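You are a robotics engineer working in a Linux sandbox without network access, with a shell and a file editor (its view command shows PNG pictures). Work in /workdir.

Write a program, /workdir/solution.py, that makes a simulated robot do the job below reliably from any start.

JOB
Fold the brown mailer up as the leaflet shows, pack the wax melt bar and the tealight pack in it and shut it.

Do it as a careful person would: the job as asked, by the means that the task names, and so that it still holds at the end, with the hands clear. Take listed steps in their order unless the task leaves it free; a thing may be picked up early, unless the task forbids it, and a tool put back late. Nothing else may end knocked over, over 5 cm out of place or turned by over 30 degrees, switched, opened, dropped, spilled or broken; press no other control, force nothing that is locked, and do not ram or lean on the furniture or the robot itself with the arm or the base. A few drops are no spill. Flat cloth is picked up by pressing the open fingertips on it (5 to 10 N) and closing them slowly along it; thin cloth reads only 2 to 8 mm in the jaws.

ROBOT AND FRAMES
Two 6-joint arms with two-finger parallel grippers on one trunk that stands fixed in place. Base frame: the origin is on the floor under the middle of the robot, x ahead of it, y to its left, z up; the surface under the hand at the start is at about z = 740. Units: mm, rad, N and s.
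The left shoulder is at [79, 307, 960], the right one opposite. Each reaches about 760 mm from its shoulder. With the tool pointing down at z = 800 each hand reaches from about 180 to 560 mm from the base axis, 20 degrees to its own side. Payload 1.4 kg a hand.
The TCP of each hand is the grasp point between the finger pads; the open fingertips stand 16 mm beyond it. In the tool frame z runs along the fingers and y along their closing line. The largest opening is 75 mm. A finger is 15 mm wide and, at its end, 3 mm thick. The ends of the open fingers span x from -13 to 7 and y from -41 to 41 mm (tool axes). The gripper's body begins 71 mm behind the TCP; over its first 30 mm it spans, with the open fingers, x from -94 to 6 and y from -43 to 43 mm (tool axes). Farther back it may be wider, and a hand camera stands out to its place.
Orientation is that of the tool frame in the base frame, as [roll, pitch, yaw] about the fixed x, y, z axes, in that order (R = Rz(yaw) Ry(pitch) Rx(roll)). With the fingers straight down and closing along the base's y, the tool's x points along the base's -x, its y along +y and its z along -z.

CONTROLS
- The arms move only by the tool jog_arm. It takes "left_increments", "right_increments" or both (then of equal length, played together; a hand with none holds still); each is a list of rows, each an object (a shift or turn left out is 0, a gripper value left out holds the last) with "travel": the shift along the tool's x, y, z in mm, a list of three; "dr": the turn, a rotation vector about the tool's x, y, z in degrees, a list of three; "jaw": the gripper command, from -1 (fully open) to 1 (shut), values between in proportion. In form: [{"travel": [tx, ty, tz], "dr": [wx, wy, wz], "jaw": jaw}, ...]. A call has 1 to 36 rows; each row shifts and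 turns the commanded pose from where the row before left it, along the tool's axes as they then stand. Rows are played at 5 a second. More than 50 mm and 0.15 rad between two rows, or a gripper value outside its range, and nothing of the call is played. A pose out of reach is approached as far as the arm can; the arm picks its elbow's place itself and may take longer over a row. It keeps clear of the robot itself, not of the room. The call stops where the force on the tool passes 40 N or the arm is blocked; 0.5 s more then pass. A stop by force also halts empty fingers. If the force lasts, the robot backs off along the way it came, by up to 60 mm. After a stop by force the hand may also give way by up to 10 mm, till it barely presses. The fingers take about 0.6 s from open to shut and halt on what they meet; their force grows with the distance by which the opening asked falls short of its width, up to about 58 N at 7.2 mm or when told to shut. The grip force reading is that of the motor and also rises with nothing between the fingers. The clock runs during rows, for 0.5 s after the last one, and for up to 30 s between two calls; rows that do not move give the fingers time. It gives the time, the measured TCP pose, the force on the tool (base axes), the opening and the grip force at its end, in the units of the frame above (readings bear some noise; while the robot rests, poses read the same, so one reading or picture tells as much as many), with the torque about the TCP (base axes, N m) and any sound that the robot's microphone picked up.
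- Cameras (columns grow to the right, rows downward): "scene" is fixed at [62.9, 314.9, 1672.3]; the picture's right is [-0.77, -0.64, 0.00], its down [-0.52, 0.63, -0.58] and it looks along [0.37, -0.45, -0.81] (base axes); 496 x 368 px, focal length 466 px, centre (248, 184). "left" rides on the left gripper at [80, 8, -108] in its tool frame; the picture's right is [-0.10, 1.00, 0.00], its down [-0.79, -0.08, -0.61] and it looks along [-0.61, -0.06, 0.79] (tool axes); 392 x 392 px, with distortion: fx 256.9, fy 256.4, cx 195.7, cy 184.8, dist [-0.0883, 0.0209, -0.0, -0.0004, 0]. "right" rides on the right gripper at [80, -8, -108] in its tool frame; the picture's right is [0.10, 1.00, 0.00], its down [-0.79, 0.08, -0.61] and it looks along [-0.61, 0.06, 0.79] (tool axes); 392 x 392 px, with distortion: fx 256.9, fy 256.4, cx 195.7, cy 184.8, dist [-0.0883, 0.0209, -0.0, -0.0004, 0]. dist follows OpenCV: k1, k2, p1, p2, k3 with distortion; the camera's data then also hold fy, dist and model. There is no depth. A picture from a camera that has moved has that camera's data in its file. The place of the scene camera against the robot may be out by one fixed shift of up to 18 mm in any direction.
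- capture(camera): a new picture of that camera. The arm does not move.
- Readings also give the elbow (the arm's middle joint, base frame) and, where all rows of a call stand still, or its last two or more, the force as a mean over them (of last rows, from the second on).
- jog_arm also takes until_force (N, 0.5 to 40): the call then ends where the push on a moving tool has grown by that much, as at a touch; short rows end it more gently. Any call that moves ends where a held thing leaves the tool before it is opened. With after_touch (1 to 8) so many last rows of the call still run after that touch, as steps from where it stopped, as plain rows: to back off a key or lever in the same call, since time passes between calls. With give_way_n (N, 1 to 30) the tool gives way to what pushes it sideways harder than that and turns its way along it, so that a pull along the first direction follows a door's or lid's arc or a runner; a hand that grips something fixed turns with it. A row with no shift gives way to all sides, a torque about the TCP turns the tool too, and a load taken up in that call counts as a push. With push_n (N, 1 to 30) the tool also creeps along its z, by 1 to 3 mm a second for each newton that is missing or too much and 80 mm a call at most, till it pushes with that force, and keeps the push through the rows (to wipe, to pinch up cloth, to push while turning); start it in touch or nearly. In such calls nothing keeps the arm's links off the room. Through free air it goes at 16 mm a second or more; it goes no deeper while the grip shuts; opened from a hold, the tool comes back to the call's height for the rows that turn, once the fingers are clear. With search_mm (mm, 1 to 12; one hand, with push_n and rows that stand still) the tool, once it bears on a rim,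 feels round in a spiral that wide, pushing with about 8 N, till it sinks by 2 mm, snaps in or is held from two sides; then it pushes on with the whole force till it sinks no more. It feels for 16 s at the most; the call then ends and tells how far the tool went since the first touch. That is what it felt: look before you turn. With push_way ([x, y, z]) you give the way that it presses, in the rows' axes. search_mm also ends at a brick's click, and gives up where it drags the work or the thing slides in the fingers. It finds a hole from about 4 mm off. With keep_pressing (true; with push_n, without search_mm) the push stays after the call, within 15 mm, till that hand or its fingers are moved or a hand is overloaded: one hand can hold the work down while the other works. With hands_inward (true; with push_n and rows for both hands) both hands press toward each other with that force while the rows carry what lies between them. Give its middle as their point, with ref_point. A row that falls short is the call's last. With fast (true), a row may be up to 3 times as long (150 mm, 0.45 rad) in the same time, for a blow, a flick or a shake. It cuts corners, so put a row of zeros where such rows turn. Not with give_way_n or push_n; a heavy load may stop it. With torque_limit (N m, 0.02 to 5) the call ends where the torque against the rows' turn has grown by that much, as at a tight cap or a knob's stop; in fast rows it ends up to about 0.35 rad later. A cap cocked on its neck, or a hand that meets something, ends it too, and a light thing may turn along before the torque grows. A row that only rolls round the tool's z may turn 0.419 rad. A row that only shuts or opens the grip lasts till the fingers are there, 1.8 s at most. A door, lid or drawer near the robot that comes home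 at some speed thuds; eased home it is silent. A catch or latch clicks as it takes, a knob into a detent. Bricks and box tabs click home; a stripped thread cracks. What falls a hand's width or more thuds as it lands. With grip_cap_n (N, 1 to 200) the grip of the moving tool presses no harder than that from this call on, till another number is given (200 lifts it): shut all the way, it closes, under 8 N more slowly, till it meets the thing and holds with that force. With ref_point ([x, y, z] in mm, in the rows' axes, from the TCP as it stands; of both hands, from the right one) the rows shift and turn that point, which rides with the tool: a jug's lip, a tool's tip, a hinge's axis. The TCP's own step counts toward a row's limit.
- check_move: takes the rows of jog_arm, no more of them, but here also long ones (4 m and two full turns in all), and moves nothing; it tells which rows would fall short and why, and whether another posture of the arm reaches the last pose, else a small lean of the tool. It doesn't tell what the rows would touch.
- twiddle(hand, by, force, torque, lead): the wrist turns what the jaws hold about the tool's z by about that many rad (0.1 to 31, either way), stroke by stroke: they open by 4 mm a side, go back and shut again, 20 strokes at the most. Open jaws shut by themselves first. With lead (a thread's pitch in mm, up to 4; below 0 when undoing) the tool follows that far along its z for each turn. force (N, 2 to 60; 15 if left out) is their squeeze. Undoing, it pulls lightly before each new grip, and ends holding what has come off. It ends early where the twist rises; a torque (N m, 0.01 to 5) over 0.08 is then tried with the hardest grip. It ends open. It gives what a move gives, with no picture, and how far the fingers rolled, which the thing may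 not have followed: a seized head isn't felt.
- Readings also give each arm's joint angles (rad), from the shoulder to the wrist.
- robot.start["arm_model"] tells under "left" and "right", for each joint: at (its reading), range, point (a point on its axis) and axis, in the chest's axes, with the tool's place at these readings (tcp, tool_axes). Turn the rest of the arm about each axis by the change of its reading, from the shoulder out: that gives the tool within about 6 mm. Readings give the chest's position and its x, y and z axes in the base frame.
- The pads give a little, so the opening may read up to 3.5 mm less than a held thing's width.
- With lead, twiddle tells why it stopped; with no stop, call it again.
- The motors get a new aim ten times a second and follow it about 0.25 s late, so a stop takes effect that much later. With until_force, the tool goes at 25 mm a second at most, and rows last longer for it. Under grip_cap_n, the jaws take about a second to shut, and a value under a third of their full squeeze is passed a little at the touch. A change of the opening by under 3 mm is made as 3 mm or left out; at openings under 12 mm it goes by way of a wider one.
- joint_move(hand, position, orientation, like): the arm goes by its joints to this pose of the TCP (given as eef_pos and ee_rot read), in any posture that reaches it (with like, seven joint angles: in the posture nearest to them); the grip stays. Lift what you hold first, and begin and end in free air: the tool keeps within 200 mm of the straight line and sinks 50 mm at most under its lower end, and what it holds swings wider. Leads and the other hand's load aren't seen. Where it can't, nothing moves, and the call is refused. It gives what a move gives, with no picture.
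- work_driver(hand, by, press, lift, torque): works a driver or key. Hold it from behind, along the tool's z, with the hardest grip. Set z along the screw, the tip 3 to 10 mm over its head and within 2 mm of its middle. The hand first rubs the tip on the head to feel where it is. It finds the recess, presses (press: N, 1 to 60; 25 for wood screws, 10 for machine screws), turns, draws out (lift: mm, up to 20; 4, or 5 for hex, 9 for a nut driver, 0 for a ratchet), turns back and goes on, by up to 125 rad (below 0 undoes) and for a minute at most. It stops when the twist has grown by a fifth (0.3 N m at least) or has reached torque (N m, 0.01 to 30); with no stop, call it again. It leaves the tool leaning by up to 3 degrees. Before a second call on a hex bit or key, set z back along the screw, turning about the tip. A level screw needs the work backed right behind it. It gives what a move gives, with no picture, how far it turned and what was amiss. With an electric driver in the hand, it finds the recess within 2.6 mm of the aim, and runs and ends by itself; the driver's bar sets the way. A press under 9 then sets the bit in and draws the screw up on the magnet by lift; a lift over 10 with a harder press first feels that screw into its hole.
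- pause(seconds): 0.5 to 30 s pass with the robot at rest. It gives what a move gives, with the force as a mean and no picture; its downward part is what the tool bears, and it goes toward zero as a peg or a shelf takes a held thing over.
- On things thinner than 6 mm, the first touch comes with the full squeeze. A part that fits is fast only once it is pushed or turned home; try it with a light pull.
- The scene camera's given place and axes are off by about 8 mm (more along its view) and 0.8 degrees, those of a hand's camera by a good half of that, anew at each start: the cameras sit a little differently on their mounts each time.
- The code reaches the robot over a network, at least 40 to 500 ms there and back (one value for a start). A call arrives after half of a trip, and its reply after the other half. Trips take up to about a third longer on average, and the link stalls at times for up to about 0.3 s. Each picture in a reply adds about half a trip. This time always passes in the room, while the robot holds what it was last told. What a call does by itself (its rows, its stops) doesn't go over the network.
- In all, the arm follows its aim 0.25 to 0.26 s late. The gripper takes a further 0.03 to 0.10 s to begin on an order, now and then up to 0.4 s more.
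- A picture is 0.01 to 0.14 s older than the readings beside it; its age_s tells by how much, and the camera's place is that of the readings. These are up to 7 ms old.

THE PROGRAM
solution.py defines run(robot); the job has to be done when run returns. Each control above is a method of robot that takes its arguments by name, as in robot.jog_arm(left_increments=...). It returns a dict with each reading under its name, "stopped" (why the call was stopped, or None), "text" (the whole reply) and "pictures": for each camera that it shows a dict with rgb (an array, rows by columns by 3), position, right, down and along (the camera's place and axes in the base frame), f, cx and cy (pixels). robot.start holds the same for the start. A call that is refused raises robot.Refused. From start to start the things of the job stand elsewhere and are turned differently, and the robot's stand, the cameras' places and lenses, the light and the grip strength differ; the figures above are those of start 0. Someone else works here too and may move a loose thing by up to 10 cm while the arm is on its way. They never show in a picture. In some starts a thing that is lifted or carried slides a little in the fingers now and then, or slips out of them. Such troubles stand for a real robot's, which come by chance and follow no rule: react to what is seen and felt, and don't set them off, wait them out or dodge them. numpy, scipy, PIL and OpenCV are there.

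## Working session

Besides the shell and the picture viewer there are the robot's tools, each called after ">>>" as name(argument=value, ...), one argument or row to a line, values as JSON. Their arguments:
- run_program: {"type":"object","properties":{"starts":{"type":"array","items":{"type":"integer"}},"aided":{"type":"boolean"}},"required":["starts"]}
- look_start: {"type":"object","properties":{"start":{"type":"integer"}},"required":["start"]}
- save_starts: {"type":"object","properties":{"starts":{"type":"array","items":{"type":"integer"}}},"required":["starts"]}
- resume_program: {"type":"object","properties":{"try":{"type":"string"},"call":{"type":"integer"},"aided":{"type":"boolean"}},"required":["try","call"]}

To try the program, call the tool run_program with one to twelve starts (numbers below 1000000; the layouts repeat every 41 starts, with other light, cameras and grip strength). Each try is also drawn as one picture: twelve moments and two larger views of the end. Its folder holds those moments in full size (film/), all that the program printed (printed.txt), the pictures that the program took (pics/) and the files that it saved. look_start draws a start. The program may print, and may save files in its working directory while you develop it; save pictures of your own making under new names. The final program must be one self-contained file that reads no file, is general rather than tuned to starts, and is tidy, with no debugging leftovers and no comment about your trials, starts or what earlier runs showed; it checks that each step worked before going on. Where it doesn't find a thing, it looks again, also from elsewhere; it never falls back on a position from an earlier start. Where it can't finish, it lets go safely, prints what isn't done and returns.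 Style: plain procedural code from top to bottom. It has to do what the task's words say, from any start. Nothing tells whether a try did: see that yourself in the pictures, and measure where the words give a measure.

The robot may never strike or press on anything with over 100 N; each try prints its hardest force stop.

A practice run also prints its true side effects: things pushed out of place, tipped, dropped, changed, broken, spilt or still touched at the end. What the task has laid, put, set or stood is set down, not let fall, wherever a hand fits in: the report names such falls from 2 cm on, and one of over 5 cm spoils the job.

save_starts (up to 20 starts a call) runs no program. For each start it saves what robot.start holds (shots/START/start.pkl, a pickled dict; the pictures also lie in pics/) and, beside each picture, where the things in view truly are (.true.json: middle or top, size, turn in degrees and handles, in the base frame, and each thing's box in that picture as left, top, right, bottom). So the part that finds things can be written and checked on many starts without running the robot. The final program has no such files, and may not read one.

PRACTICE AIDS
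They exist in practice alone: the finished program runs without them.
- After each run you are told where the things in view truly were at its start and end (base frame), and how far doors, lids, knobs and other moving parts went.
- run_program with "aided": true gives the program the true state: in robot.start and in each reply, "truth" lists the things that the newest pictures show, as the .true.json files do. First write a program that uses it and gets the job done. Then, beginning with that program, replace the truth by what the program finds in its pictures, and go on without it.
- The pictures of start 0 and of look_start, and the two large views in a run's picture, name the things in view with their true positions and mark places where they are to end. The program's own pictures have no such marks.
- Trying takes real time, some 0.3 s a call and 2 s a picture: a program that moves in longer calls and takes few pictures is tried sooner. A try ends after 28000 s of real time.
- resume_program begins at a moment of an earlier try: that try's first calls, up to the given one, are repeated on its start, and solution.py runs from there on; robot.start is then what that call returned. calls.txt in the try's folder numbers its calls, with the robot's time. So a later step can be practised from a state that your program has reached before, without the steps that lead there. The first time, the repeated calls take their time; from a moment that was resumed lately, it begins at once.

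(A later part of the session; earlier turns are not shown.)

>>> run_program(
  starts=[35,20,28,32,26,41,1,5,8,15,22,30],
  aided=true,
)

```text
start 35: the program ran to its end; ended at 868 s after 393 calls; force stops 0; side effects: none; picture: runs/101_start35/film.png
truly, at the start (base frame, mm): brown mailer middle [486.0, 11.0, 741.0], turned -92.0 degrees; wax melt bar middle [470.0, 294.0, 749.0], turned -107.0 degrees; brown mailer inside top [490.0, 10.0, 743.0], turned -92.0 degrees; tealight pack middle [482.0, -339.0, 749.0], turned -95.0 degrees; brown mailer left front ear middle [407.0, 120.0, 741.0], turned to -0.0 degrees (shut 90.0, open 0.0); brown mailer front wall middle [403.0, 13.0, 741.0], turned to 0.0 degrees (shut 90.0, open 0.0); brown mailer left outer wall middle [489.0, 130.0, 741.0], turned to -0.0 degrees (shut 90.0, open 0.0); brown mailer left wall top middle [490.0, 165.0, 741.0], turned to -0.0 degrees (shut 90.0, open 0.0); brown mailer left inner wall middle [491.0, 199.0, 741.0], turned to -0.0 degrees (shut 90.0, open 0.0); brown mailer right front ear middle [401.0, -95.0, 741.0], turned to -0.0 degrees (shut 90.0, open 0.0); brown mailer left back ear middle [570.0, 116.0, 741.0], turned to 0.0 degrees (shut 90.0, open 0.0); brown mailer back wall middle [569.0, 8.0, 741.0], turned to -0.0 degrees (shut 90.0, open 0.0); brown mailer right outer wall middle [482.0, -109.0, 741.0], turned to -0.0 degrees (shut 90.0, open 0.0); brown mailer right wall top middle [481.0, -144.0, 741.0], turned to -0.0 degrees (shut 90.0, open 0.0); brown mailer right back ear middle [564.0, -99.0, 741.0], turned to 0.0 degrees (shut 90.0, open 0.0); brown mailer right inner wall middle [480.0, -178.0, 741.0], turned to -0.0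 degrees (shut 90.0, open 0.0)
truly, at the end (base frame, mm): brown mailer right wall top middle [403.0, -107.0, 805.0], turned to 81.5 degrees (shut 90.0, open 0.0); brown mailer left wall top middle [394.0, 63.0, 805.0], turned to 78.9 degrees (shut 90.0, open 0.0); brown mailer right outer wall middle [403.0, -110.0, 773.0], turned to 89.6 degrees (shut 90.0, open 0.0); brown mailer right lid wing middle [404.0, -96.0, 779.0], turned to 97.8 degrees (shut 90.0, open 0.0); brown mailer right inner wall middle [403.0, -103.0, 775.0], turned to 97.8 degrees (shut 90.0, open 0.0); brown mailer left outer wall middle [394.0, 67.0, 773.0], turned to 89.7 degrees (shut 90.0, open 0.0); brown mailer left inner wall middle [394.0, 59.0, 775.0], turned to 100.3 degrees (shut 90.0, open 0.0); brown mailer left lid wing middle [396.0, 50.0, 780.0], turned to 103.2 degrees (shut 90.0, open 0.0); brown mailer lid middle [399.0, -22.0, 802.0], turned to 91.5 degrees (shut 90.0, open 0.0); brown mailer front wall middle [347.0, -25.0, 773.0], turned to 89.2 degrees (shut 90.0, open 0.0); brown mailer tuck flap middle [350.0, -24.0, 772.0], turned to 88.1 degrees (shut 90.0, open 0.0); brown mailer back wall middle [449.0, -19.0, 773.0], turned to 91.2 degrees (shut 90.0, open 0.0)
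truly, parts that move: brown mailer left front ear turns from 90 (shut) to 0 (open) degrees: -0 at the start, -16.6 to 142.2 on the way, 89.5 at the end; brown mailer front wall turns from 90 (shut) to 0 (open) degrees: 0 at the start, 0 to 142.5 on the way, 89.2 at the end; brown mailer left outer wall turns from 90 (shut) to 0 (open) degrees: -0 at the start, -0 to 90.6 on the way, 89.7 at the end; brown mailer left wall top turns from 90 (shut) to 0 (open) degrees: -0 at the start, -0.1 to 90.9 on the way, 78.9 at the end; brown mailer left inner wall turns from 90 (shut) to 0 (open) degrees: -0 at the start, -0 to 110.6 on the way, 100.3 at the end; brown mailer right front ear turns from 90 (shut) to 0 (open) degrees: -0 at the start, -16.6 to 146.7 on the way, 89.4 at the end; brown mailer left back ear turns from 90 (shut) to 0 (open) degrees: 0 at the start, -1.9 to 138.8 on the way, 89.5 at the end; brown mailer back wall turns from 90 (shut) to 0 (open) degrees: -0 at the start, -0 to 105.3 on the way, 91.2 at the end
pack_wax: the wax melt bar is not between the fingers
END

start 20: the program ran to its end; ended at 877 s after 395 calls; force stops 2, the hardest at 43 N; side effects: none; picture: runs/101_start20/film.png
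truly, at the start (base frame, mm): brown mailer middle [351.0, -59.0, 741.0], turned -84.0 degrees; wax melt bar middle [424.0, 264.0, 749.0], turned -85.0 degrees; brown mailer inside top [355.0, -58.0, 743.0], turned -84.0 degrees; tealight pack middle [427.0, -384.0, 749.0], turned -90.0 degrees; brown mailer left inner wall middle [331.0, 129.0, 741.0], turned to -0.0 degrees (shut 90.0, open 0.0); brown mailer left wall top middle [334.0, 95.0, 741.0], turned to -0.0 degrees (shut 90.0, open 0.0); brown mailer left outer wall middle [338.0, 61.0, 741.0], turned to -0.0 degrees (shut 90.0, open 0.0); brown mailer left front ear middle [258.0, 40.0, 741.0], turned to -0.0 degrees (shut 90.0, open 0.0); brown mailer left back ear middle [420.0, 57.0, 741.0], turned to 0.0 degrees (shut 90.0, open 0.0); brown mailer right wall top middle [368.0, -212.0, 741.0], turned to -0.0 degrees (shut 90.0, open 0.0); brown mailer right inner wall middle [371.0, -246.0, 741.0], turned to -0.0 degrees (shut 90.0, open 0.0); brown mailer right outer wall middle [364.0, -178.0, 741.0], turned to -0.0 degrees (shut 90.0, open 0.0); brown mailer right front ear middle [281.0, -174.0, 741.0], turned to -0.0 degrees (shut 90.0, open 0.0); brown mailer right back ear middle [444.0, -157.0, 741.0], turned to 0.0 degrees (shut 90.0, open 0.0); brown mailer front wall middle [269.0, -67.0, 741.0], turned to 0.0 degrees (shut 90.0, open 0.0); brown mailer left lid wing middle [504.0, 59.0, 741.0], turned to 0.0 degrees (shut 90.0, open 0.0)
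truly, at the end (base frame, mm): brown mailer right wall top middle [417.0, -97.0, 805.0], turned to 79.9 degrees (shut 90.0, open 0.0); brown mailer left wall top middle [403.0, 73.0, 804.0], turned to 91.8 degrees (shut 90.0, open 0.0); brown mailer right outer wall middle [418.0, -100.0, 773.0], turned to 89.6 degrees (shut 90.0, open 0.0); brown mailer right lid wing middle [418.0, -86.0, 779.0], turned to 95.7 degrees (shut 90.0, open 0.0); brown mailer right inner wall middle [417.0, -93.0, 775.0], turned to 99.3 degrees (shut 90.0, open 0.0); brown mailer left outer wall middle [403.0, 76.0, 773.0], turned to 89.6 degrees (shut 90.0, open 0.0); brown mailer left inner wall middle [404.0, 69.0, 774.0], turned to 87.6 degrees (shut 90.0, open 0.0); brown mailer left lid wing middle [406.0, 60.0, 780.0], turned to 103.3 degrees (shut 90.0, open 0.0); brown mailer lid middle [411.0, -12.0, 802.0], turned to 91.5 degrees (shut 90.0, open 0.0); brown mailer front wall middle [359.0, -16.0, 773.0], turned to 89.2 degrees (shut 90.0, open 0.0); brown mailer tuck flap middle [362.0, -16.0, 772.0], turned to 88.1 degrees (shut 90.0, open 0.0); brown mailer back wall middle [461.0, -8.0, 773.0], turned to 91.2 degrees (shut 90.0, open 0.0); lavender pane middle [553.0, 420.0, 807.0], turned -90.0 degrees
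truly, parts that move: brown mailer left inner wall turns from 90 (shut) to 0 (open) degrees: -0 at the start, -0 to 111.5 on the way, 87.6 at the end; brown mailer left wall top turns from 90 (shut) to 0 (open) degrees: -0 at the start, -0 to 94.3 on the way, 91.8 at the end; brown mailer left outer wall turns from 90 (shut) to 0 (open) degrees: -0 at the start, -0 to 90.4 on the way, 89.6 at the end; brown mailer left front ear turns from 90 (shut) to 0 (open) degrees: -0 at the start, -25.1 to 139.9 on the way, 89.4 at the end; brown mailer left back ear turns from 90 (shut) to 0 (open) degrees: 0 at the start, -1.7 to 144.6 on the way, 89.4 at the end; brown mailer right wall top turns from 90 (shut) to 0 (open) degrees: -0 at the start, -0.1 to 99.2 on the way, 79.9 at the end; brown mailer right inner wall turns from 90 (shut) to 0 (open) degrees: -0 at the start, -0 to 110.3 on the way, 99.3 at the end; brown mailer right outer wall turns from 90 (shut) to 0 (open) degrees: -0 at the start, -0 to 90.4 on the way, 89.6 at the end
fold_wings: the mailer is not to be seen as it should be
shut_lid: a move was stopped: stopped in row 6 (left hand): the force on the too
END

start 28: the program ran to its end; ended at 802 s after 371 calls; force stops 0; side effects: none; picture: runs/101_start28/film.png
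truly, at the start (base frame, mm): brown mailer middle [516.0, -117.0, 741.0], turned 34.0 degrees; wax melt bar middle [498.0, 240.0, 749.0], turned -90.0 degrees; brown mailer inside top [514.0, -114.0, 743.0], turned 34.0 degrees; tealight pack middle [498.0, -380.0, 749.0], turned -90.0 degrees; brown mailer tuck flap middle [380.0, 83.0, 741.0], turned to -0.0 degrees (shut 90.0, open 0.0); brown mailer left lid wing middle [341.0, -37.0, 741.0], turned to 0.0 degrees (shut 90.0, open 0.0); brown mailer lid middle [424.0, 19.0, 741.0], turned to -0.0 degrees (shut 90.0, open 0.0); brown mailer left back ear middle [381.0, -110.0, 741.0], turned to 0.0 degrees (shut 90.0, open 0.0); brown mailer back wall middle [469.0, -48.0, 741.0], turned to -0.0 degrees (shut 90.0, open 0.0); brown mailer right lid wing middle [506.0, 75.0, 741.0], turned to 0.0 degrees (shut 90.0, open 0.0); brown mailer left outer wall middle [417.0, -184.0, 741.0], turned to -0.0 degrees (shut 90.0, open 0.0); brown mailer right back ear middle [559.0, 11.0, 741.0], turned to 0.0 degrees (shut 90.0, open 0.0); brown mailer left wall top middle [388.0, -204.0, 741.0], turned to -0.0 degrees (shut 90.0, open 0.0); brown mailer left inner wall middle [360.0, -223.0, 741.0], turned to -0.0 degrees (shut 90.0, open 0.0); brown mailer left front ear middle [473.0, -245.0, 741.0], turned to -0.0 degrees (shut 90.0, open 0.0); brown mailer right outer wall middle [615.0, -50.0, 741.0], turned to -0.0 degrees (shut 90.0, open 0.0)
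truly, at the end (base frame, mm): brown mailer right wall top middle [408.0, -102.0, 805.0], turned to 81.0 degrees (shut 90.0, open 0.0); brown mailer left wall top middle [393.0, 68.0, 804.0], turned to 92.5 degrees (shut 90.0, open 0.0); brown mailer right outer wall middle [408.0, -106.0, 773.0], turned to 89.6 degrees (shut 90.0, open 0.0); brown mailer right lid wing middle [408.0, -91.0, 779.0], turned to 97.9 degrees (shut 90.0, open 0.0); brown mailer right inner wall middle [408.0, -98.0, 775.0], turned to 98.3 degrees (shut 90.0, open 0.0); brown mailer left outer wall middle [393.0, 71.0, 773.0], turned to 89.6 degrees (shut 90.0, open 0.0); brown mailer left inner wall middle [394.0, 64.0, 774.0], turned to 86.8 degrees (shut 90.0, open 0.0); brown mailer left lid wing middle [396.0, 54.0, 780.0], turned to 103.2 degrees (shut 90.0, open 0.0); brown mailer lid middle [401.0, -17.0, 802.0], turned to 91.5 degrees (shut 90.0, open 0.0); brown mailer front wall middle [349.0, -22.0, 773.0], turned to 89.2 degrees (shut 90.0, open 0.0); brown mailer tuck flap middle [352.0, -22.0, 772.0], turned to 88.1 degrees (shut 90.0, open 0.0); brown mailer back wall middle [451.0, -13.0, 773.0], turned to 91.2 degrees (shut 90.0, open 0.0); lavender pane middle [653.0, 420.0, 807.0], turned -90.0 degrees
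truly, parts that move: brown mailer tuck flap turns from 90 (shut) to 0 (open) degrees: -0 at the start, -0 to 115.2 on the way, 88.1 at the end; brown mailer left lid wing turns from 90 (shut) to 0 (open) degrees: 0 at the start, 0 to 172 on the way, 103.2 at the end; brown mailer lid turns from 90 (shut) to 0 (open) degrees: -0 at the start, -64.8 to 91.5 on the way, 91.5 at the end; brown mailer left back ear turns from 90 (shut) to 0 (open) degrees: 0 at the start, -4.5 to 142.2 on the way, 89.5 at the end; brown mailer back wall turns from 90 (shut) to 0 (open) degrees: -0 at the start, -0 to 104.9 on the way, 91.2 at the end; brown mailer right lid wing turns from 90 (shut) to 0 (open) degrees: 0 at the start, 0 to 166.5 on the way, 97.9 at the end; brown mailer left outer wall turns from 90 (shut) to 0 (open) degrees: -0 at the start, -0 to 90.5 on the way, 89.6 at the end; brown mailer right back ear turns from 90 (shut) to 0 (open) degrees: 0 at the start, -4.5 to 143.3 on the way, 89.5 at the end
END

start 32: the program ran to its end; ended at 868 s after 385 calls; force stops 0; side effects: none; picture: runs/101_start32/film.png
truly, at the start (base frame, mm): brown mailer middle [334.0, -18.0, 741.0], turned -151.0 degrees; wax melt bar middle [329.0, 240.0, 749.0], turned -50.0 degrees; brown mailer inside top [336.0, -21.0, 743.0], turned -151.0 degrees; tealight pack middle [338.0, -366.0, 749.0], turned -66.0 degrees; brown mailer front wall middle [294.0, 55.0, 741.0], turned to 0.0 degrees (shut 90.0, open 0.0); brown mailer right front ear middle [201.0, 2.0, 741.0], turned to -0.0 degrees (shut 90.0, open 0.0); brown mailer right lid wing middle [326.0, -210.0, 741.0], turned to 0.0 degrees (shut 90.0, open 0.0); brown mailer left front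 ear middle [389.0, 105.0, 741.0], turned to -0.0 degrees (shut 90.0, open 0.0); brown mailer right back ear middle [279.0, -141.0, 741.0], turned to 0.0 degrees (shut 90.0, open 0.0); brown mailer right outer wall middle [229.0, -76.0, 741.0], turned to -0.0 degrees (shut 90.0, open 0.0); brown mailer lid middle [413.0, -162.0, 741.0], turned to -0.0 degrees (shut 90.0, open 0.0); brown mailer tuck flap middle [451.0, -230.0, 741.0], turned to -0.0 degrees (shut 90.0, open 0.0); brown mailer right wall top middle [198.0, -93.0, 741.0], turned to -0.0 degrees (shut 90.0, open 0.0); brown mailer left outer wall middle [439.0, 40.0, 741.0], turned to -0.0 degrees (shut 90.0, open 0.0); brown mailer back wall middle [374.0, -91.0, 741.0], turned to -0.0 degrees (shut 90.0, open 0.0); brown mailer right inner wall middle [169.0, -109.0, 741.0], turned to -0.0 degrees (shut 90.0, open 0.0)
truly, at the end (base frame, mm): brown mailer right wall top middle [407.0, -101.0, 805.0], turned to 81.5 degrees (shut 90.0, open 0.0); brown mailer left wall top middle [395.0, 69.0, 805.0], turned to 80.1 degrees (shut 90.0, open 0.0); brown mailer right outer wall middle [407.0, -104.0, 773.0], turned to 89.6 degrees (shut 90.0, open 0.0); brown mailer right inner wall middle [407.0, -97.0, 775.0], turned to 97.8 degrees (shut 90.0, open 0.0); brown mailer right lid wing middle [407.0, -89.0, 779.0], turned to 99.1 degrees (shut 90.0, open 0.0); brown mailer left outer wall middle [395.0, 72.0, 773.0], turned to 89.6 degrees (shut 90.0, open 0.0); brown mailer left inner wall middle [395.0, 65.0, 775.0], turned to 99.2 degrees (shut 90.0, open 0.0); brown mailer left lid wing middle [397.0, 56.0, 780.0], turned to 103.2 degrees (shut 90.0, open 0.0); brown mailer lid middle [401.0,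 -16.0, 802.0], turned to 91.5 degrees (shut 90.0, open 0.0); brown mailer front wall middle [349.0, -20.0, 773.0], turned to 89.2 degrees (shut 90.0, open 0.0); brown mailer tuck flap middle [352.0, -19.0, 772.0], turned to 88.1 degrees (shut 90.0, open 0.0); brown mailer back wall middle [452.0, -12.0, 773.0], turned to 91.2 degrees (shut 90.0, open 0.0); lavender pane middle [503.0, 420.0, 807.0], turned -90.0 degrees; heather pane middle [623.0, 420.0, 807.0], turned -90.0 degrees; heather pane middle [503.0, 545.0, 807.0], turned -90.0 degrees
truly, parts that move: brown mailer front wall turns from 90 (shut) to 0 (open) degrees: 0 at the start, 0 to 141.3 on the way, 89.2 at the end; brown mailer right front ear turns from 90 (shut) to 0 (open) degrees: -0 at the start, -13.2 to 146 on the way, 89.5 at the end; brown mailer right lid wing turns from 90 (shut) to 0 (open) degrees: 0 at the start, 0 to 167.1 on the way, 99.1 at the end; brown mailer left front ear turns from 90 (shut) to 0 (open) degrees: -0 at the start, -13.2 to 142.6 on the way, 89.5 at the end; brown mailer right back ear turns from 90 (shut) to 0 (open) degrees: 0 at the start, -5.3 to 135.7 on the way, 89.5 at the end; brown mailer right outer wall turns from 90 (shut) to 0 (open) degrees: -0 at the start, -0 to 90.4 on the way, 89.6 at the end; brown mailer lid turns from 90 (shut) to 0 (open) degrees: -0 at the start, -63.7 to 91.5 on the way, 91.5 at the end; brown mailer tuck flap turns from 90 (shut) to 0 (open) degrees: -0 at the start, -0 to 115.2 on the way, 88.1 at the end
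END

start 26: the program ran to its end; ended at 913 s after 366 calls; force stops 0; side effects: none; picture: runs/101_start26/film.png
truly, at the start (base frame, mm): brown mailer middle [397.0, -144.0, 741.0], turned -41.0 degrees; wax melt bar middle [391.0, 209.0, 749.0], turned -96.0 degrees; brown mailer inside top [399.0, -141.0, 743.0], turned -41.0 degrees; tealight pack middle [392.0, -364.0, 749.0], turned -92.0 degrees; brown mailer left inner wall middle [254.0, -20.0, 741.0], turned to -0.0 degrees (shut 90.0, open 0.0); brown mailer left wall top middle [280.0, -42.0, 741.0], turned to -0.0 degrees (shut 90.0, open 0.0); brown mailer left outer wall middle [306.0, -65.0, 741.0], turned to -0.0 degrees (shut 90.0, open 0.0); brown mailer left back ear middle [369.0, -11.0, 741.0], turned to 0.0 degrees (shut 90.0, open 0.0); brown mailer left front ear middle [262.0, -134.0, 741.0], turned to -0.0 degrees (shut 90.0, open 0.0); brown mailer left lid wing middle [429.0, 46.0, 741.0], turned to 0.0 degrees (shut 90.0, open 0.0); brown mailer back wall middle [451.0, -81.0, 741.0], turned to -0.0 degrees (shut 90.0, open 0.0); brown mailer front wall middle [342.0, -206.0, 741.0], turned to 0.0 degrees (shut 90.0, open 0.0); brown mailer lid middle [505.0, -19.0, 741.0], turned to -0.0 degrees (shut 90.0, open 0.0); brown mailer tuck flap middle [556.0, 39.0, 741.0], turned to -0.0 degrees (shut 90.0, open 0.0); brown mailer right back ear middle [531.0, -153.0, 741.0], turned to 0.0 degrees (shut 90.0, open 0.0); brown mailer right outer wall middle [487.0, -222.0, 741.0], turned to -0.0 degrees (shut 90.0, open 0.0)
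truly, at the end (base frame, mm): tealight pack middle [395.0, -29.0, 752.0], turned -94.0 degrees; brown mailer right wall top middle [395.0, -115.0, 805.0], turned to 81.3 degrees (shut 90.0, open 0.0); brown mailer right lid wing middle [393.0, -103.0, 791.0], turned to 98.5 degrees (shut 90.0, open 0.0); brown mailer right outer wall middle [394.0, -118.0, 773.0], turned to 89.6 degrees (shut 90.0, open 0.0); brown mailer right inner wall middle [395.0, -111.0, 775.0], turned to 97.9 degrees (shut 90.0, open 0.0); brown mailer left wall top middle [399.0, 55.0, 805.0], turned to 79.0 degrees (shut 90.0, open 0.0); brown mailer lid middle [399.0, -30.0, 814.0], turned to 79.5 degrees (shut 90.0, open 0.0); brown mailer left lid wing middle [397.0, 42.0, 791.0], turned to 103.4 degrees (shut 90.0, open 0.0); brown mailer tuck flap middle [349.0, -29.0, 794.0], turned to 98.2 degrees (shut 90.0, open 0.0); brown mailer left outer wall middle [399.0, 59.0, 773.0], turned to 89.7 degrees (shut 90.0, open 0.0); brown mailer left inner wall middle [399.0, 51.0, 775.0], turned to 100.2 degrees (shut 90.0, open 0.0); brown mailer front wall middle [345.0, -28.0, 773.0], turned to 89.4 degrees (shut 90.0, open 0.0); brown mailer back wall middle [448.0, -31.0, 773.0], turned to 90.1 degrees (shut 90.0, open 0.0); lavender pane middle [553.0, 420.0, 807.0], turned -90.0 degrees; heather pane middle [673.0, 420.0, 807.0], turned -90.0 degrees; heather pane middle [553.0, 545.0, 807.0], turned -90.0 degrees
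truly, parts that move: brown mailer left inner wall turns from 90 (shut) to 0 (open) degrees: -0 at the start, -0 to 110.9 on the way, 100.2 at the end; brown mailer left wall top turns from 90 (shut) to 0 (open) degrees: -0 at the start, -0 to 89.5 on the way, 79 at the end; brown mailer left outer wall turns from 90 (shut) to 0 (open) degrees: -0 at the start, -0 to 91.3 on the way, 89.7 at the end; brown mailer left back ear turns from 90 (shut) to 0 (open) degrees: 0 at the start, -5.5 to 143.8 on the way, 89.5 at the end; brown mailer left front ear turns from 90 (shut) to 0 (open) degrees: -0 at the start, -17.3 to 140 on the way, 89.5 at the end; brown mailer left lid wing turns from 90 (shut) to 0 (open) degrees: 0 at the start, 0 to 172 on the way, 103.4 at the end; brown mailer back wall turns from 90 (shut) to 0 (open) degrees: -0 at the start, -0 to 103.1 on the way, 90.1 at the end; brown mailer front wall turns from 90 (shut) to 0 (open) degrees: 0 at the start, 0 to 142.8 on the way, 89.4 at the end
END

start 41: the program ran to its end; ended at 674 s after 310 calls; force stops 1, the hardest at 40 N; side effects: none; picture: runs/101_start41/film.png
truly, at the start (base frame, mm): brown mailer middle [413.0, -96.0, 741.0], turned -75.0 degrees; wax melt bar middle [420.0, 176.0, 749.0], turned -83.0 degrees; brown mailer inside top [417.0, -95.0, 743.0], turned -75.0 degrees; tealight pack middle [465.0, -420.0, 749.0], turned -99.0 degrees; lavender pane middle [603.0, 370.0, 807.0], turned -90.0 degrees; heather pane middle [603.0, 495.0, 807.0], turned -90.0 degrees; brown mailer left inner wall middle [364.0, 86.0, 741.0], turned to -0.0 degrees (shut 90.0, open 0.0); brown mailer right inner wall middle [462.0, -278.0, 741.0], turned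 to -0.0 degrees (shut 90.0, open 0.0); brown mailer right front ear middle [362.0, -221.0, 741.0], turned to -0.0 degrees (shut 90.0, open 0.0); brown mailer left wall top middle [373.0, 54.0, 741.0], turned to -0.0 degrees (shut 90.0, open 0.0); brown mailer right wall top middle [454.0, -245.0, 741.0], turned to -0.0 degrees (shut 90.0, open 0.0)
truly, at the end (base frame, mm): brown mailer middle [347.0, 28.0, 766.0], turned -91.0 degrees; wax melt bar middle [420.0, 176.0, 749.0], turned -83.0 degrees; tealight pack middle [466.0, -403.0, 749.0], turned -97.0 degrees; brown mailer left inner wall middle [382.0, 137.0, 829.0], turned to 86.2 degrees (shut 90.0, open 0.0); brown mailer left wall top middle [372.0, 160.0, 810.0], turned to 7.8 degrees (shut 90.0, open 0.0); brown mailer left front ear middle [334.0, 113.0, 812.0], turned to 90.0 degrees (shut 90.0, open 0.0); brown mailer right inner wall middle [353.0, -159.0, 782.0], turned to 0.9 degrees (shut 90.0, open 0.0); brown mailer left outer wall middle [359.0, 137.0, 787.0], turned to 48.4 degrees (shut 90.0, open 0.0); brown mailer right wall top middle [350.0, -126.0, 776.0], turned to 0.8 degrees (shut 90.0, open 0.0); brown mailer right front ear middle [332.0, -54.0, 812.0], turned to 96.4 degrees (shut 90.0, open 0.0); brown mailer right outer wall middle [348.0, -92.0, 771.0], turned to 9.5 degrees (shut 90.0, open 0.0); brown mailer front wall middle [312.0, 28.0, 820.0], turned to 80.7 degrees (shut 90.0, open 0.0); brown mailer left back ear middle [413.0, 115.0, 773.0], turned to 82.6 degrees (shut 90.0, open 0.0); brown mailer right back ear middle [411.0, -69.0, 770.0], turned to 60.9 degrees (shut 90.0, open 0.0); brown mailer left lid wing middle [501.0, 126.0, 758.0], turned to 13.3 degrees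 (shut 90.0, open 0.0); brown mailer back wall middle [421.0, 27.0, 753.0], turned to 49.9 degrees (shut 90.0, open 0.0)
truly, parts that move: brown mailer left inner wall turns from 90 (shut) to 0 (open) degrees: -0 at the start, -0.1 to 144.2 on the way, 86.2 at the end; brown mailer right inner wall turns from 90 (shut) to 0 (open) degrees: -0 at the start, -0 to 4.5 on the way, 0.9 at the end; brown mailer right front ear turns from 90 (shut) to 0 (open) degrees: -0 at the start, -5.7 to 164.8 on the way, 96.4 at the end; brown mailer left wall top turns from 90 (shut) to 0 (open) degrees: -0 at the start, -5.8 to 72.9 on the way, 7.8 at the end; brown mailer right wall top turns from 90 (shut) to 0 (open) degrees: -0 at the start, -0.1 to 5.2 on the way, 0.8 at the end; brown mailer front wall turns from 90 (shut) to 0 (open) degrees: 0 at the start, 0 to 137.6 on the way, 80.7 at the end; brown mailer right outer wall turns from 90 (shut) to 0 (open) degrees: -0 at the start, -0 to 28.4 on the way, 9.5 at the end; brown mailer left front ear turns from 90 (shut) to 0 (open) degrees: -0 at the start, -5.7 to 156.6 on the way, 90 at the end
raise_front_wall: a move was stopped: stopped in row 3 (left hand): the force on the too
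close_left_side: the left side wall does not click home
close_left_side: the left side wall does not click home
close_left_side: the mailer is not to be seen as it should be

start 1: the program ran to its end; ended at 836 s after 383 calls; force stops 0; side effects: none; picture: runs/101_start1/film.png
truly, at the start (base frame, mm): brown mailer middle [310.0, -194.0, 741.0], turned -85.0 degrees; wax melt bar middle [412.0, 173.0, 749.0], turned -110.0 degrees; brown mailer inside top [314.0, -194.0, 743.0], turned -85.0 degrees; tealight pack middle [425.0, -410.0, 749.0], turned -106.0 degrees; brown mailer right wall top middle [323.0, -348.0, 741.0], turned to -0.0 degrees (shut 90.0, open 0.0); brown mailer right outer wall middle [320.0, -314.0, 741.0], turned to -0.0 degrees (shut 90.0, open 0.0); brown mailer right inner wall middle [325.0, -382.0, 741.0], turned to -0.0 degrees (shut 90.0, open 0.0); brown mailer right back ear middle [400.0, -295.0, 741.0], turned to 0.0 degrees (shut 90.0, open 0.0); brown mailer right front ear middle [238.0, -308.0, 741.0], turned to -0.0 degrees (shut 90.0, open 0.0); brown mailer right lid wing middle [482.0, -281.0, 741.0], turned to 0.0 degrees (shut 90.0, open 0.0); brown mailer back wall middle [393.0, -188.0, 741.0], turned to -0.0 degrees (shut 90.0, open 0.0); brown mailer front wall middle [228.0, -201.0, 741.0], turned to 0.0 degrees (shut 90.0, open 0.0); lavender pane middle [553.0, 370.0, 807.0], turned -90.0 degrees; brown mailer lid middle [474.0, -181.0, 741.0], turned to -0.0 degrees (shut 90.0, open 0.0); heather pane middle [553.0, 495.0, 807.0], turned -90.0 degrees; brown mailer left back ear middle [383.0, -80.0, 741.0], turned to 0.0 degrees (shut 90.0, open 0.0)
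truly, at the end (base frame, mm): brown mailer middle [387.0, -61.0, 741.0], turned -92.0 degrees; wax melt bar middle [391.0, -43.0, 771.0], turned -93.0 degrees; brown mailer inside top [391.0, -61.0, 743.0], turned -92.0 degrees; tealight pack middle [383.0, -71.0, 752.0], turned -93.0 degrees; brown mailer right lid wing middle [383.0, -134.0, 822.0], turned to 99.3 degrees (shut 90.0, open 0.0); brown mailer tuck flap middle [340.0, -59.0, 860.0], turned to 68.3 degrees (shut 90.0, open 0.0); brown mailer right wall top middle [384.0, -146.0, 805.0], turned to 79.9 degrees (shut 90.0, open 0.0); brown mailer lid middle [401.0, -62.0, 839.0], turned to 46.3 degrees (shut 90.0, open 0.0); brown mailer right outer wall middle [384.0, -150.0, 773.0], turned to 89.6 degrees (shut 90.0, open 0.0); brown mailer right inner wall middle [384.0, -143.0, 775.0], turned to 99.3 degrees (shut 90.0, open 0.0); brown mailer front wall middle [335.0, -59.0, 773.0], turned to 89.4 degrees (shut 90.0, open 0.0); brown mailer left lid wing middle [388.0, 13.0, 822.0], turned to 97.3 degrees (shut 90.0, open 0.0); brown mailer left wall top middle [390.0, 24.0, 805.0], turned to 88.3 degrees (shut 90.0, open 0.0); brown mailer back wall middle [438.0, -63.0, 773.0], turned to 90.7 degrees (shut 90.0, open 0.0); brown mailer left outer wall middle [390.0, 27.0, 773.0], turned to 89.6 degrees (shut 90.0, open 0.0); heather pane middle [553.0, 495.0, 807.0], turned -90.0 degrees
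truly, parts that move: brown mailer right wall top turns from 90 (shut) to 0 (open) degrees: -0 at the start, -0.1 to 99.3 on the way, 79.9 at the end; brown mailer right outer wall turns from 90 (shut) to 0 (open) degrees: -0 at the start, -0 to 90.4 on the way, 89.6 at the end; brown mailer right inner wall turns from 90 (shut) to 0 (open) degrees: -0 at the start, -0 to 112.1 on the way, 99.3 at the end; brown mailer right back ear turns from 90 (shut) to 0 (open) degrees: 0 at the start, -1.5 to 139.1 on the way, 89.5 at the end; brown mailer right front ear turns from 90 (shut) to 0 (open) degrees: -0 at the start, -13.7 to 148.5 on the way, 89.5 at the end; brown mailer right lid wing turns from 90 (shut) to 0 (open) degrees: 0 at the start, 0 to 166.8 on the way, 99.3 at the end; brown mailer back wall turns from 90 (shut) to 0 (open) degrees: -0 at the start, -0 to 100.8 on the way, 90.7 at the end; brown mailer front wall turns from 90 (shut) to 0 (open) degrees: 0 at the start, 0 to 141.5 on the way, 89.4 at the end
shut_lid: the mailer is not to be seen as it should be
END

start 5: the program ran to its end; ended at 739 s after 363 calls; force stops 0; side effects: none; picture: runs/101_start5/film.png
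truly, at the start (base frame, mm): brown mailer middle [478.0, 6.0, 741.0], turned -63.0 degrees; wax melt bar middle [496.0, 259.0, 749.0], turned -80.0 degrees; brown mailer inside top [481.0, 7.0, 743.0], turned -63.0 degrees; tealight pack middle [471.0, -382.0, 749.0], turned -72.0 degrees; brown mailer left inner wall middle [393.0, 174.0, 741.0], turned to -0.0 degrees (shut 90.0, open 0.0); brown mailer left wall top middle [408.0, 144.0, 741.0], turned to -0.0 degrees (shut 90.0, open 0.0); lavender pane middle [653.0, 420.0, 807.0], turned -90.0 degrees; heather pane middle [653.0, 545.0, 807.0], turned -90.0 degrees; brown mailer left outer wall middle [424.0, 113.0, 741.0], turned to -0.0 degrees (shut 90.0, open 0.0)
truly, at the end (base frame, mm): brown mailer right wall top middle [404.0, -100.0, 805.0], turned to 79.5 degrees (shut 90.0, open 0.0); brown mailer left wall top middle [402.0, 70.0, 804.0], turned to 92.2 degrees (shut 90.0, open 0.0); brown mailer right outer wall middle [404.0, -104.0, 773.0], turned to 89.6 degrees (shut 90.0, open 0.0); brown mailer right inner wall middle [404.0, -97.0, 775.0], turned to 99.7 degrees (shut 90.0, open 0.0); brown mailer right lid wing middle [405.0, -89.0, 779.0], turned to 99.2 degrees (shut 90.0, open 0.0); brown mailer left outer wall middle [402.0, 73.0, 773.0], turned to 89.6 degrees (shut 90.0, open 0.0); brown mailer left inner wall middle [402.0, 66.0, 774.0], turned to 87.1 degrees (shut 90.0, open 0.0); brown mailer left lid wing middle [404.0, 56.0, 780.0], turned to 103.1 degrees (shut 90.0, open 0.0); brown mailer lid middle [404.0, -15.0, 802.0], turned to 91.5 degrees (shut 90.0, open 0.0); brown mailer front wall middle [351.0, -16.0, 773.0], turned to 89.2 degrees (shut 90.0, open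 0.0); brown mailer tuck flap middle [354.0, -16.0, 772.0], turned to 88.1 degrees (shut 90.0, open 0.0); brown mailer back wall middle [454.0, -15.0, 773.0], turned to 91.2 degrees (shut 90.0, open 0.0); lavender pane middle [653.0, 420.0, 807.0], turned -90.0 degrees
truly, parts that move: brown mailer left inner wall turns from 90 (shut) to 0 (open) degrees: -0 at the start, -0 to 111.3 on the way, 87.1 at the end; brown mailer left wall top turns from 90 (shut) to 0 (open) degrees: -0 at the start, -0.1 to 94.2 on the way, 92.2 at the end; brown mailer left outer wall turns from 90 (shut) to 0 (open) degrees: -0 at the start, -0 to 90.4 on the way, 89.6 at the end; brown mailer left front ear turns from 90 (shut) to 0 (open) degrees: -0 at the start, -13.2 to 140.8 on the way, 89.4 at the end; brown mailer right front ear turns from 90 (shut) to 0 (open) degrees: -0 at the start, -13.2 to 146.9 on the way, 89.5 at the end; brown mailer front wall turns from 90 (shut) to 0 (open) degrees: 0 at the start, 0 to 141.3 on the way, 89.2 at the end; brown mailer left back ear turns from 90 (shut) to 0 (open) degrees: 0 at the start, -4 to 141.3 on the way, 89.5 at the end; brown mailer right outer wall turns from 90 (shut) to 0 (open) degrees: -0 at the start, -0 to 90.4 on the way, 89.6 at the end
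END

start 8: the program ran to its end; ended at 739 s after 360 calls; force stops 0; side effects: none; picture: runs/101_start8/film.png
truly, at the start (base frame, mm): brown mailer middle [450.0, 124.0, 741.0], turned -66.0 degrees; wax melt bar middle [454.0, 403.0, 749.0], turned -87.0 degrees; brown mailer inside top [454.0, 125.0, 743.0], turned -66.0 degrees; tealight pack middle [427.0, -265.0, 749.0], turned -88.0 degrees; brown mailer right front ear middle [419.0, -8.0, 741.0], turned to -0.0 degrees (shut 90.0, open 0.0); brown mailer front wall middle [375.0, 90.0, 741.0], turned to 0.0 degrees (shut 90.0, open 0.0); brown mailer right outer wall middle [499.0, 14.0, 741.0], turned to -0.0 degrees (shut 90.0, open 0.0); brown mailer right wall top middle [513.0, -18.0, 741.0], turned to -0.0 degrees (shut 90.0, open 0.0); brown mailer left front ear middle [332.0, 189.0, 741.0], turned to -0.0 degrees (shut 90.0, open 0.0); brown mailer right inner wall middle [527.0, -49.0, 741.0], turned to -0.0 degrees (shut 90.0, open 0.0); brown mailer left outer wall middle [402.0, 233.0, 741.0], turned to -0.0 degrees (shut 90.0, open 0.0); brown mailer right back ear middle [568.0, 58.0, 741.0], turned to 0.0 degrees (shut 90.0, open 0.0); brown mailer left inner wall middle [374.0, 296.0, 741.0], turned to -0.0 degrees (shut 90.0, open 0.0); brown mailer back wall middle [526.0, 157.0, 741.0], turned to -0.0 degrees (shut 90.0, open 0.0); brown mailer left wall top middle [387.0, 265.0, 741.0], turned to -0.0 degrees (shut 90.0, open 0.0); brown mailer left back ear middle [481.0, 255.0, 741.0], turned to 0.0 degrees (shut 90.0, open 0.0)
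truly, at the end (base frame, mm): brown mailer middle [398.0, -33.0, 741.0], turned -58.0 degrees; brown mailer tuck flap middle [357.0, -58.0, 795.0], turned to 98.7 degrees (shut 90.0, open 0.0); brown mailer right wall top middle [443.0, -106.0, 805.0], turned to 80.0 degrees (shut 90.0, open 0.0); brown mailer right lid wing middle [435.0, -96.0, 791.0], turned to 100.6 degrees (shut 90.0, open 0.0); brown mailer left wall top middle [353.0, 39.0, 805.0], turned to 81.1 degrees (shut 90.0, open 0.0); brown mailer lid middle [400.0, -32.0, 814.0], turned to 79.0 degrees (shut 90.0, open 0.0); brown mailer front wall middle [354.0, -60.0, 773.0], turned to 89.5 degrees (shut 90.0, open 0.0); brown mailer right inner wall middle [441.0, -102.0, 775.0], turned to 99.2 degrees (shut 90.0, open 0.0); brown mailer right outer wall middle [445.0, -108.0, 773.0], turned to 89.6 degrees (shut 90.0, open 0.0); brown mailer left lid wing middle [360.0, 25.0, 792.0], turned to 108.2 degrees (shut 90.0, open 0.0); brown mailer left outer wall middle [352.0, 42.0, 773.0], turned to 89.6 degrees (shut 90.0, open 0.0); brown mailer left inner wall middle [355.0, 36.0, 775.0], turned to 98.1 degrees (shut 90.0, open 0.0); brown mailer back wall middle [442.0, -6.0, 773.0], turned to 90.4 degrees (shut 90.0, open 0.0)
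truly, parts that move: brown mailer right front ear turns from 90 (shut) to 0 (open) degrees: -0 at the start, -26.8 to 147.4 on the way, 89.5 at the end; brown mailer front wall turns from 90 (shut) to 0 (open) degrees: 0 at the start, 0 to 146.2 on the way, 89.5 at the end; brown mailer right outer wall turns from 90 (shut) to 0 (open) degrees: -0 at the start, -0 to 90.4 on the way, 89.6 at the end; brown mailer right wall top turns from 90 (shut) to 0 (open) degrees: -0 at the start, -0.1 to 98.9 on the way, 80 at the end; brown mailer left front ear turns from 90 (shut) to 0 (open) degrees: -0 at the start, -26.8 to 147.7 on the way, 89.5 at the end; brown mailer right inner wall turns from 90 (shut) to 0 (open) degrees: -0 at the start, -0.2 to 111.2 on the way, 99.2 at the end; brown mailer left outer wall turns from 90 (shut) to 0 (open) degrees: -0 at the start, -0 to 90.4 on the way, 89.6 at the end; brown mailer right back ear turns from 90 (shut) to 0 (open) degrees: 0 at the start, -1.6 to 143.2 on the way, 89.5 at the end
END

start 15: the program ran to its end; ended at 831 s after 372 calls; force stops 0; side effects: none; picture: runs/101_start15/film.png
truly, at the start (base frame, mm): brown mailer middle [329.0, 17.0, 741.0], turned -92.0 degrees; wax melt bar middle [365.0, 366.0, 749.0], turned -104.0 degrees; brown mailer inside top [333.0, 16.0, 743.0], turned -92.0 degrees; tealight pack middle [350.0, -312.0, 749.0], turned -74.0 degrees; brown mailer right outer wall middle [324.0, -103.0, 741.0], turned to -0.0 degrees (shut 90.0, open 0.0); brown mailer right wall top middle [323.0, -138.0, 741.0], turned to -0.0 degrees (shut 90.0, open 0.0); brown mailer right inner wall middle [322.0, -172.0, 741.0], turned to -0.0 degrees (shut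 90.0, open 0.0); brown mailer right front ear middle [243.0, -88.0, 741.0], turned to -0.0 degrees (shut 90.0, open 0.0); brown mailer right back ear middle [406.0, -94.0, 741.0], turned to 0.0 degrees (shut 90.0, open 0.0); brown mailer front wall middle [247.0, 20.0, 741.0], turned to 0.0 degrees (shut 90.0, open 0.0); brown mailer back wall middle [412.0, 13.0, 741.0], turned to -0.0 degrees (shut 90.0, open 0.0); brown mailer right lid wing middle [489.0, -90.0, 741.0], turned to 0.0 degrees (shut 90.0, open 0.0); brown mailer left wall top middle [335.0, 171.0, 741.0], turned to -0.0 degrees (shut 90.0, open 0.0); brown mailer left outer wall middle [334.0, 136.0, 741.0], turned to -0.0 degrees (shut 90.0, open 0.0); brown mailer left front ear middle [252.0, 127.0, 741.0], turned to -0.0 degrees (shut 90.0, open 0.0); brown mailer left inner wall middle [337.0, 205.0, 741.0], turned to -0.0 degrees (shut 90.0, open 0.0)
truly, at the end (base frame, mm): brown mailer right wall top middle [404.0, -99.0, 805.0], turned to 79.9 degrees (shut 90.0, open 0.0); brown mailer left wall top middle [410.0, 71.0, 804.0], turned to 92.5 degrees (shut 90.0, open 0.0); brown mailer right outer wall middle [404.0, -102.0, 773.0], turned to 89.6 degrees (shut 90.0, open 0.0); brown mailer right inner wall middle [404.0, -95.0, 775.0], turned to 99.3 degrees (shut 90.0, open 0.0); brown mailer right lid wing middle [406.0, -88.0, 779.0], turned to 98.5 degrees (shut 90.0, open 0.0); brown mailer left outer wall middle [410.0, 75.0, 773.0], turned to 89.6 degrees (shut 90.0, open 0.0); brown mailer left inner wall middle [410.0, 67.0, 774.0], turned to 86.8 degrees (shut 90.0, open 0.0); brown mailer left lid wing middle [411.0, 58.0, 780.0], turned to 103.2 degrees (shut 90.0, open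 0.0); brown mailer lid middle [407.0, -14.0, 802.0], turned to 91.5 degrees (shut 90.0, open 0.0); brown mailer front wall middle [355.0, -12.0, 773.0], turned to 89.2 degrees (shut 90.0, open 0.0); brown mailer tuck flap middle [358.0, -12.0, 772.0], turned to 88.1 degrees (shut 90.0, open 0.0); brown mailer back wall middle [458.0, -16.0, 773.0], turned to 91.2 degrees (shut 90.0, open 0.0); lavender pane middle [503.0, 520.0, 807.0], turned -90.0 degrees
truly, parts that move: brown mailer right outer wall turns from 90 (shut) to 0 (open) degrees: -0 at the start, -0 to 90.4 on the way, 89.6 at the end; brown mailer right wall top turns from 90 (shut) to 0 (open) degrees: -0 at the start, -0.1 to 99.2 on the way, 79.9 at the end; brown mailer right inner wall turns from 90 (shut) to 0 (open) degrees: -0 at the start, -0 to 109.8 on the way, 99.3 at the end; brown mailer right front ear turns from 90 (shut) to 0 (open) degrees: -0 at the start, -19.8 to 145.3 on the way, 89.5 at the end; brown mailer right back ear turns from 90 (shut) to 0 (open) degrees: 0 at the start, -4.2 to 141.3 on the way, 89.5 at the end; brown mailer front wall turns from 90 (shut) to 0 (open) degrees: 0 at the start, 0 to 143.7 on the way, 89.2 at the end; brown mailer back wall turns from 90 (shut) to 0 (open) degrees: -0 at the start, -0 to 100.9 on the way, 91.2 at the end; brown mailer right lid wing turns from 90 (shut) to 0 (open) degrees: 0 at the start, 0 to 165.6 on the way, 98.5 at the end
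END

start 22: the program ran to its end; ended at 834 s after 404 calls; force stops 1, the hardest at 40 N; side effects: none; picture: runs/101_start22/film.png
truly, at the start (base frame, mm): brown mailer middle [454.0, -30.0, 741.0], turned -113.0 degrees; wax melt bar middle [447.0, 361.0, 749.0], turned -112.0 degrees; brown mailer inside top [458.0, -31.0, 743.0], turned -113.0 degrees; tealight pack middle [441.0, -310.0, 749.0], turned -71.0 degrees; brown mailer right front ear middle [338.0, -98.0, 741.0], turned to -0.0 degrees (shut 90.0, open 0.0); brown mailer left front ear middle [420.0, 101.0, 741.0], turned to -0.0 degrees (shut 90.0, open 0.0); brown mailer right outer wall middle [408.0, -141.0, 741.0], turned to -0.0 degrees (shut 90.0, open 0.0); brown mailer right wall top middle [395.0, -173.0, 741.0], turned to -0.0 degrees (shut 90.0, open 0.0); brown mailer right inner wall middle [382.0, -204.0, 741.0], turned to -0.0 degrees (shut 90.0, open 0.0); brown mailer front wall middle [378.0, 2.0, 741.0], turned to 0.0 degrees (shut 90.0, open 0.0); brown mailer left wall top middle [514.0, 113.0, 741.0], turned to -0.0 degrees (shut 90.0, open 0.0); brown mailer left outer wall middle [500.0, 81.0, 741.0], turned to -0.0 degrees (shut 90.0, open 0.0); brown mailer left inner wall middle [527.0, 144.0, 741.0], turned to -0.0 degrees (shut 90.0, open 0.0); brown mailer right back ear middle [488.0, -160.0, 741.0], turned to 0.0 degrees (shut 90.0, open 0.0); brown mailer back wall middle [531.0, -62.0, 741.0], turned to -0.0 degrees (shut 90.0, open 0.0); brown mailer left back ear middle [571.0, 38.0, 741.0], turned to 0.0 degrees (shut 90.0, open 0.0)
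truly, at the end (base frame, mm): brown mailer right wall top middle [399.0, -101.0, 805.0], turned to 80.8 degrees (shut 90.0, open 0.0); brown mailer left wall top middle [366.0, 66.0, 805.0], turned to 79.1 degrees (shut 90.0, open 0.0); brown mailer right outer wall middle [400.0, -104.0, 773.0], turned to 89.6 degrees (shut 90.0, open 0.0); brown mailer right lid wing middle [398.0, -89.0, 779.0], turned to 99.2 degrees (shut 90.0, open 0.0); brown mailer right inner wall middle [398.0, -97.0, 775.0], turned to 98.5 degrees (shut 90.0, open 0.0); brown mailer left outer wall middle [365.0, 70.0, 773.0], turned to 89.7 degrees (shut 90.0, open 0.0); brown mailer left inner wall middle [367.0, 63.0, 775.0], turned to 100.1 degrees (shut 90.0, open 0.0); brown mailer left lid wing middle [370.0, 53.0, 780.0], turned to 103.2 degrees (shut 90.0, open 0.0); brown mailer lid middle [383.0, -17.0, 802.0], turned to 91.5 degrees (shut 90.0, open 0.0); brown mailer front wall middle [332.0, -27.0, 773.0], turned to 89.2 degrees (shut 90.0, open 0.0); brown mailer tuck flap middle [335.0, -27.0, 772.0], turned to 88.1 degrees (shut 90.0, open 0.0); brown mailer back wall middle [432.0, -7.0, 773.0], turned to 91.2 degrees (shut 90.0, open 0.0)
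truly, parts that move: brown mailer right front ear turns from 90 (shut) to 0 (open) degrees: -0 at the start, -17.4 to 146.3 on the way, 89.5 at the end; brown mailer left front ear turns from 90 (shut) to 0 (open) degrees: -0 at the start, -17.4 to 141.2 on the way, 89.5 at the end; brown mailer right outer wall turns from 90 (shut) to 0 (open) degrees: -0 at the start, -0 to 90.4 on the way, 89.6 at the end; brown mailer right wall top turns from 90 (shut) to 0 (open) degrees: -0 at the start, -0.1 to 99.3 on the way, 80.8 at the end; brown mailer right inner wall turns from 90 (shut) to 0 (open) degrees: -0 at the start, -0 to 111.7 on the way, 98.5 at the end; brown mailer front wall turns from 90 (shut) to 0 (open) degrees: 0 at the start, 0 to 142.8 on the way, 89.2 at the end; brown mailer left wall top turns from 90 (shut) to 0 (open) degrees: -0 at the start, -0.1 to 89 on the way, 79.1 at the end; brown mailer left outer wall turns from 90 (shut) to 0 (open) degrees: -0 at the start, -0 to 90.4 on the way, 89.7 at the end
start_front_crease: the front panel does not stay folded
END

start 30: the program ran to its end; ended at 831 s after 372 calls; force stops 0; side effects: none; picture: runs/101_start30/film.png
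truly, at the start (base frame, mm): brown mailer middle [433.0, 34.0, 741.0], turned -96.0 degrees; wax melt bar middle [464.0, 330.0, 749.0], turned -69.0 degrees; brown mailer inside top [437.0, 33.0, 743.0], turned -96.0 degrees; tealight pack middle [476.0, -328.0, 749.0], turned -64.0 degrees; brown mailer left front ear middle [363.0, 149.0, 741.0], turned to -0.0 degrees (shut 90.0, open 0.0); brown mailer front wall middle [351.0, 42.0, 741.0], turned to 0.0 degrees (shut 90.0, open 0.0); brown mailer left outer wall middle [446.0, 153.0, 741.0], turned to -0.0 degrees (shut 90.0, open 0.0); brown mailer left wall top middle [449.0, 188.0, 741.0], turned to -0.0 degrees (shut 90.0, open 0.0); brown mailer left inner wall middle [453.0, 222.0, 741.0], turned to -0.0 degrees (shut 90.0, open 0.0); brown mailer right front ear middle [341.0, -65.0, 741.0], turned to -0.0 degrees (shut 90.0, open 0.0); brown mailer left back ear middle [525.0, 132.0, 741.0], turned to 0.0 degrees (shut 90.0, open 0.0); brown mailer back wall middle [516.0, 25.0, 741.0], turned to -0.0 degrees (shut 90.0, open 0.0); brown mailer right outer wall middle [421.0, -86.0, 741.0], turned to -0.0 degrees (shut 90.0, open 0.0); brown mailer right wall top middle [418.0, -120.0, 741.0], turned to -0.0 degrees (shut 90.0, open 0.0); brown mailer right back ear middle [504.0, -82.0, 741.0], turned to 0.0 degrees (shut 90.0, open 0.0); brown mailer left lid wing middle [607.0, 117.0, 741.0], turned to 0.0 degrees (shut 90.0, open 0.0)
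truly, at the end (base frame, mm): brown mailer right wall top middle [401.0, -108.0, 805.0], turned to 79.9 degrees (shut 90.0, open 0.0); brown mailer left wall top middle [396.0, 63.0, 804.0], turned to 92.2 degrees (shut 90.0, open 0.0); brown mailer right outer wall middle [401.0, -111.0, 773.0], turned to 89.6 degrees (shut 90.0, open 0.0); brown mailer right inner wall middle [401.0, -104.0, 775.0], turned to 99.3 degrees (shut 90.0, open 0.0); brown mailer right lid wing middle [402.0, -96.0, 779.0], turned to 99.0 degrees (shut 90.0, open 0.0); brown mailer left outer wall middle [396.0, 66.0, 773.0], turned to 89.6 degrees (shut 90.0, open 0.0); brown mailer left inner wall middle [396.0, 59.0, 774.0], turned to 87.1 degrees (shut 90.0, open 0.0); brown mailer left lid wing middle [398.0, 49.0, 780.0], turned to 103.2 degrees (shut 90.0, open 0.0); brown mailer lid middle [399.0, -22.0, 802.0], turned to 91.5 degrees (shut 90.0, open 0.0); brown mailer front wall middle [347.0, -24.0, 773.0], turned to 89.2 degrees (shut 90.0, open 0.0); brown mailer tuck flap middle [350.0, -24.0, 772.0], turned to 88.1 degrees (shut 90.0, open 0.0); brown mailer back wall middle [449.0, -21.0, 773.0], turned to 91.2 degrees (shut 90.0, open 0.0); lavender pane middle [603.0, 470.0, 807.0], turned -90.0 degrees
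truly, parts that move: brown mailer left front ear turns from 90 (shut) to 0 (open) degrees: -0 at the start, -15.1 to 142.5 on the way, 89.4 at the end; brown mailer front wall turns from 90 (shut) to 0 (open) degrees: 0 at the start, 0 to 142.2 on the way, 89.2 at the end; brown mailer left outer wall turns from 90 (shut) to 0 (open) degrees: -0 at the start, -0 to 90.4 on the way, 89.6 at the end; brown mailer left wall top turns from 90 (shut) to 0 (open) degrees: -0 at the start, -0.1 to 94.1 on the way, 92.2 at the end; brown mailer left inner wall turns from 90 (shut) to 0 (open) degrees: -0 at the start, -0 to 111.3 on the way, 87.1 at the end; brown mailer right front ear turns from 90 (shut) to 0 (open) degrees: -0 at the start, -15.1 to 148 on the way, 89.5 at the end; brown mailer left back ear turns from 90 (shut) to 0 (open) degrees: 0 at the start, -3.3 to 134.6 on the way, 89.5 at the end; brown mailer back wall turns from 90 (shut) to 0 (open) degrees: -0 at the start, -0 to 102 on the way, 91.2 at the end
END
```

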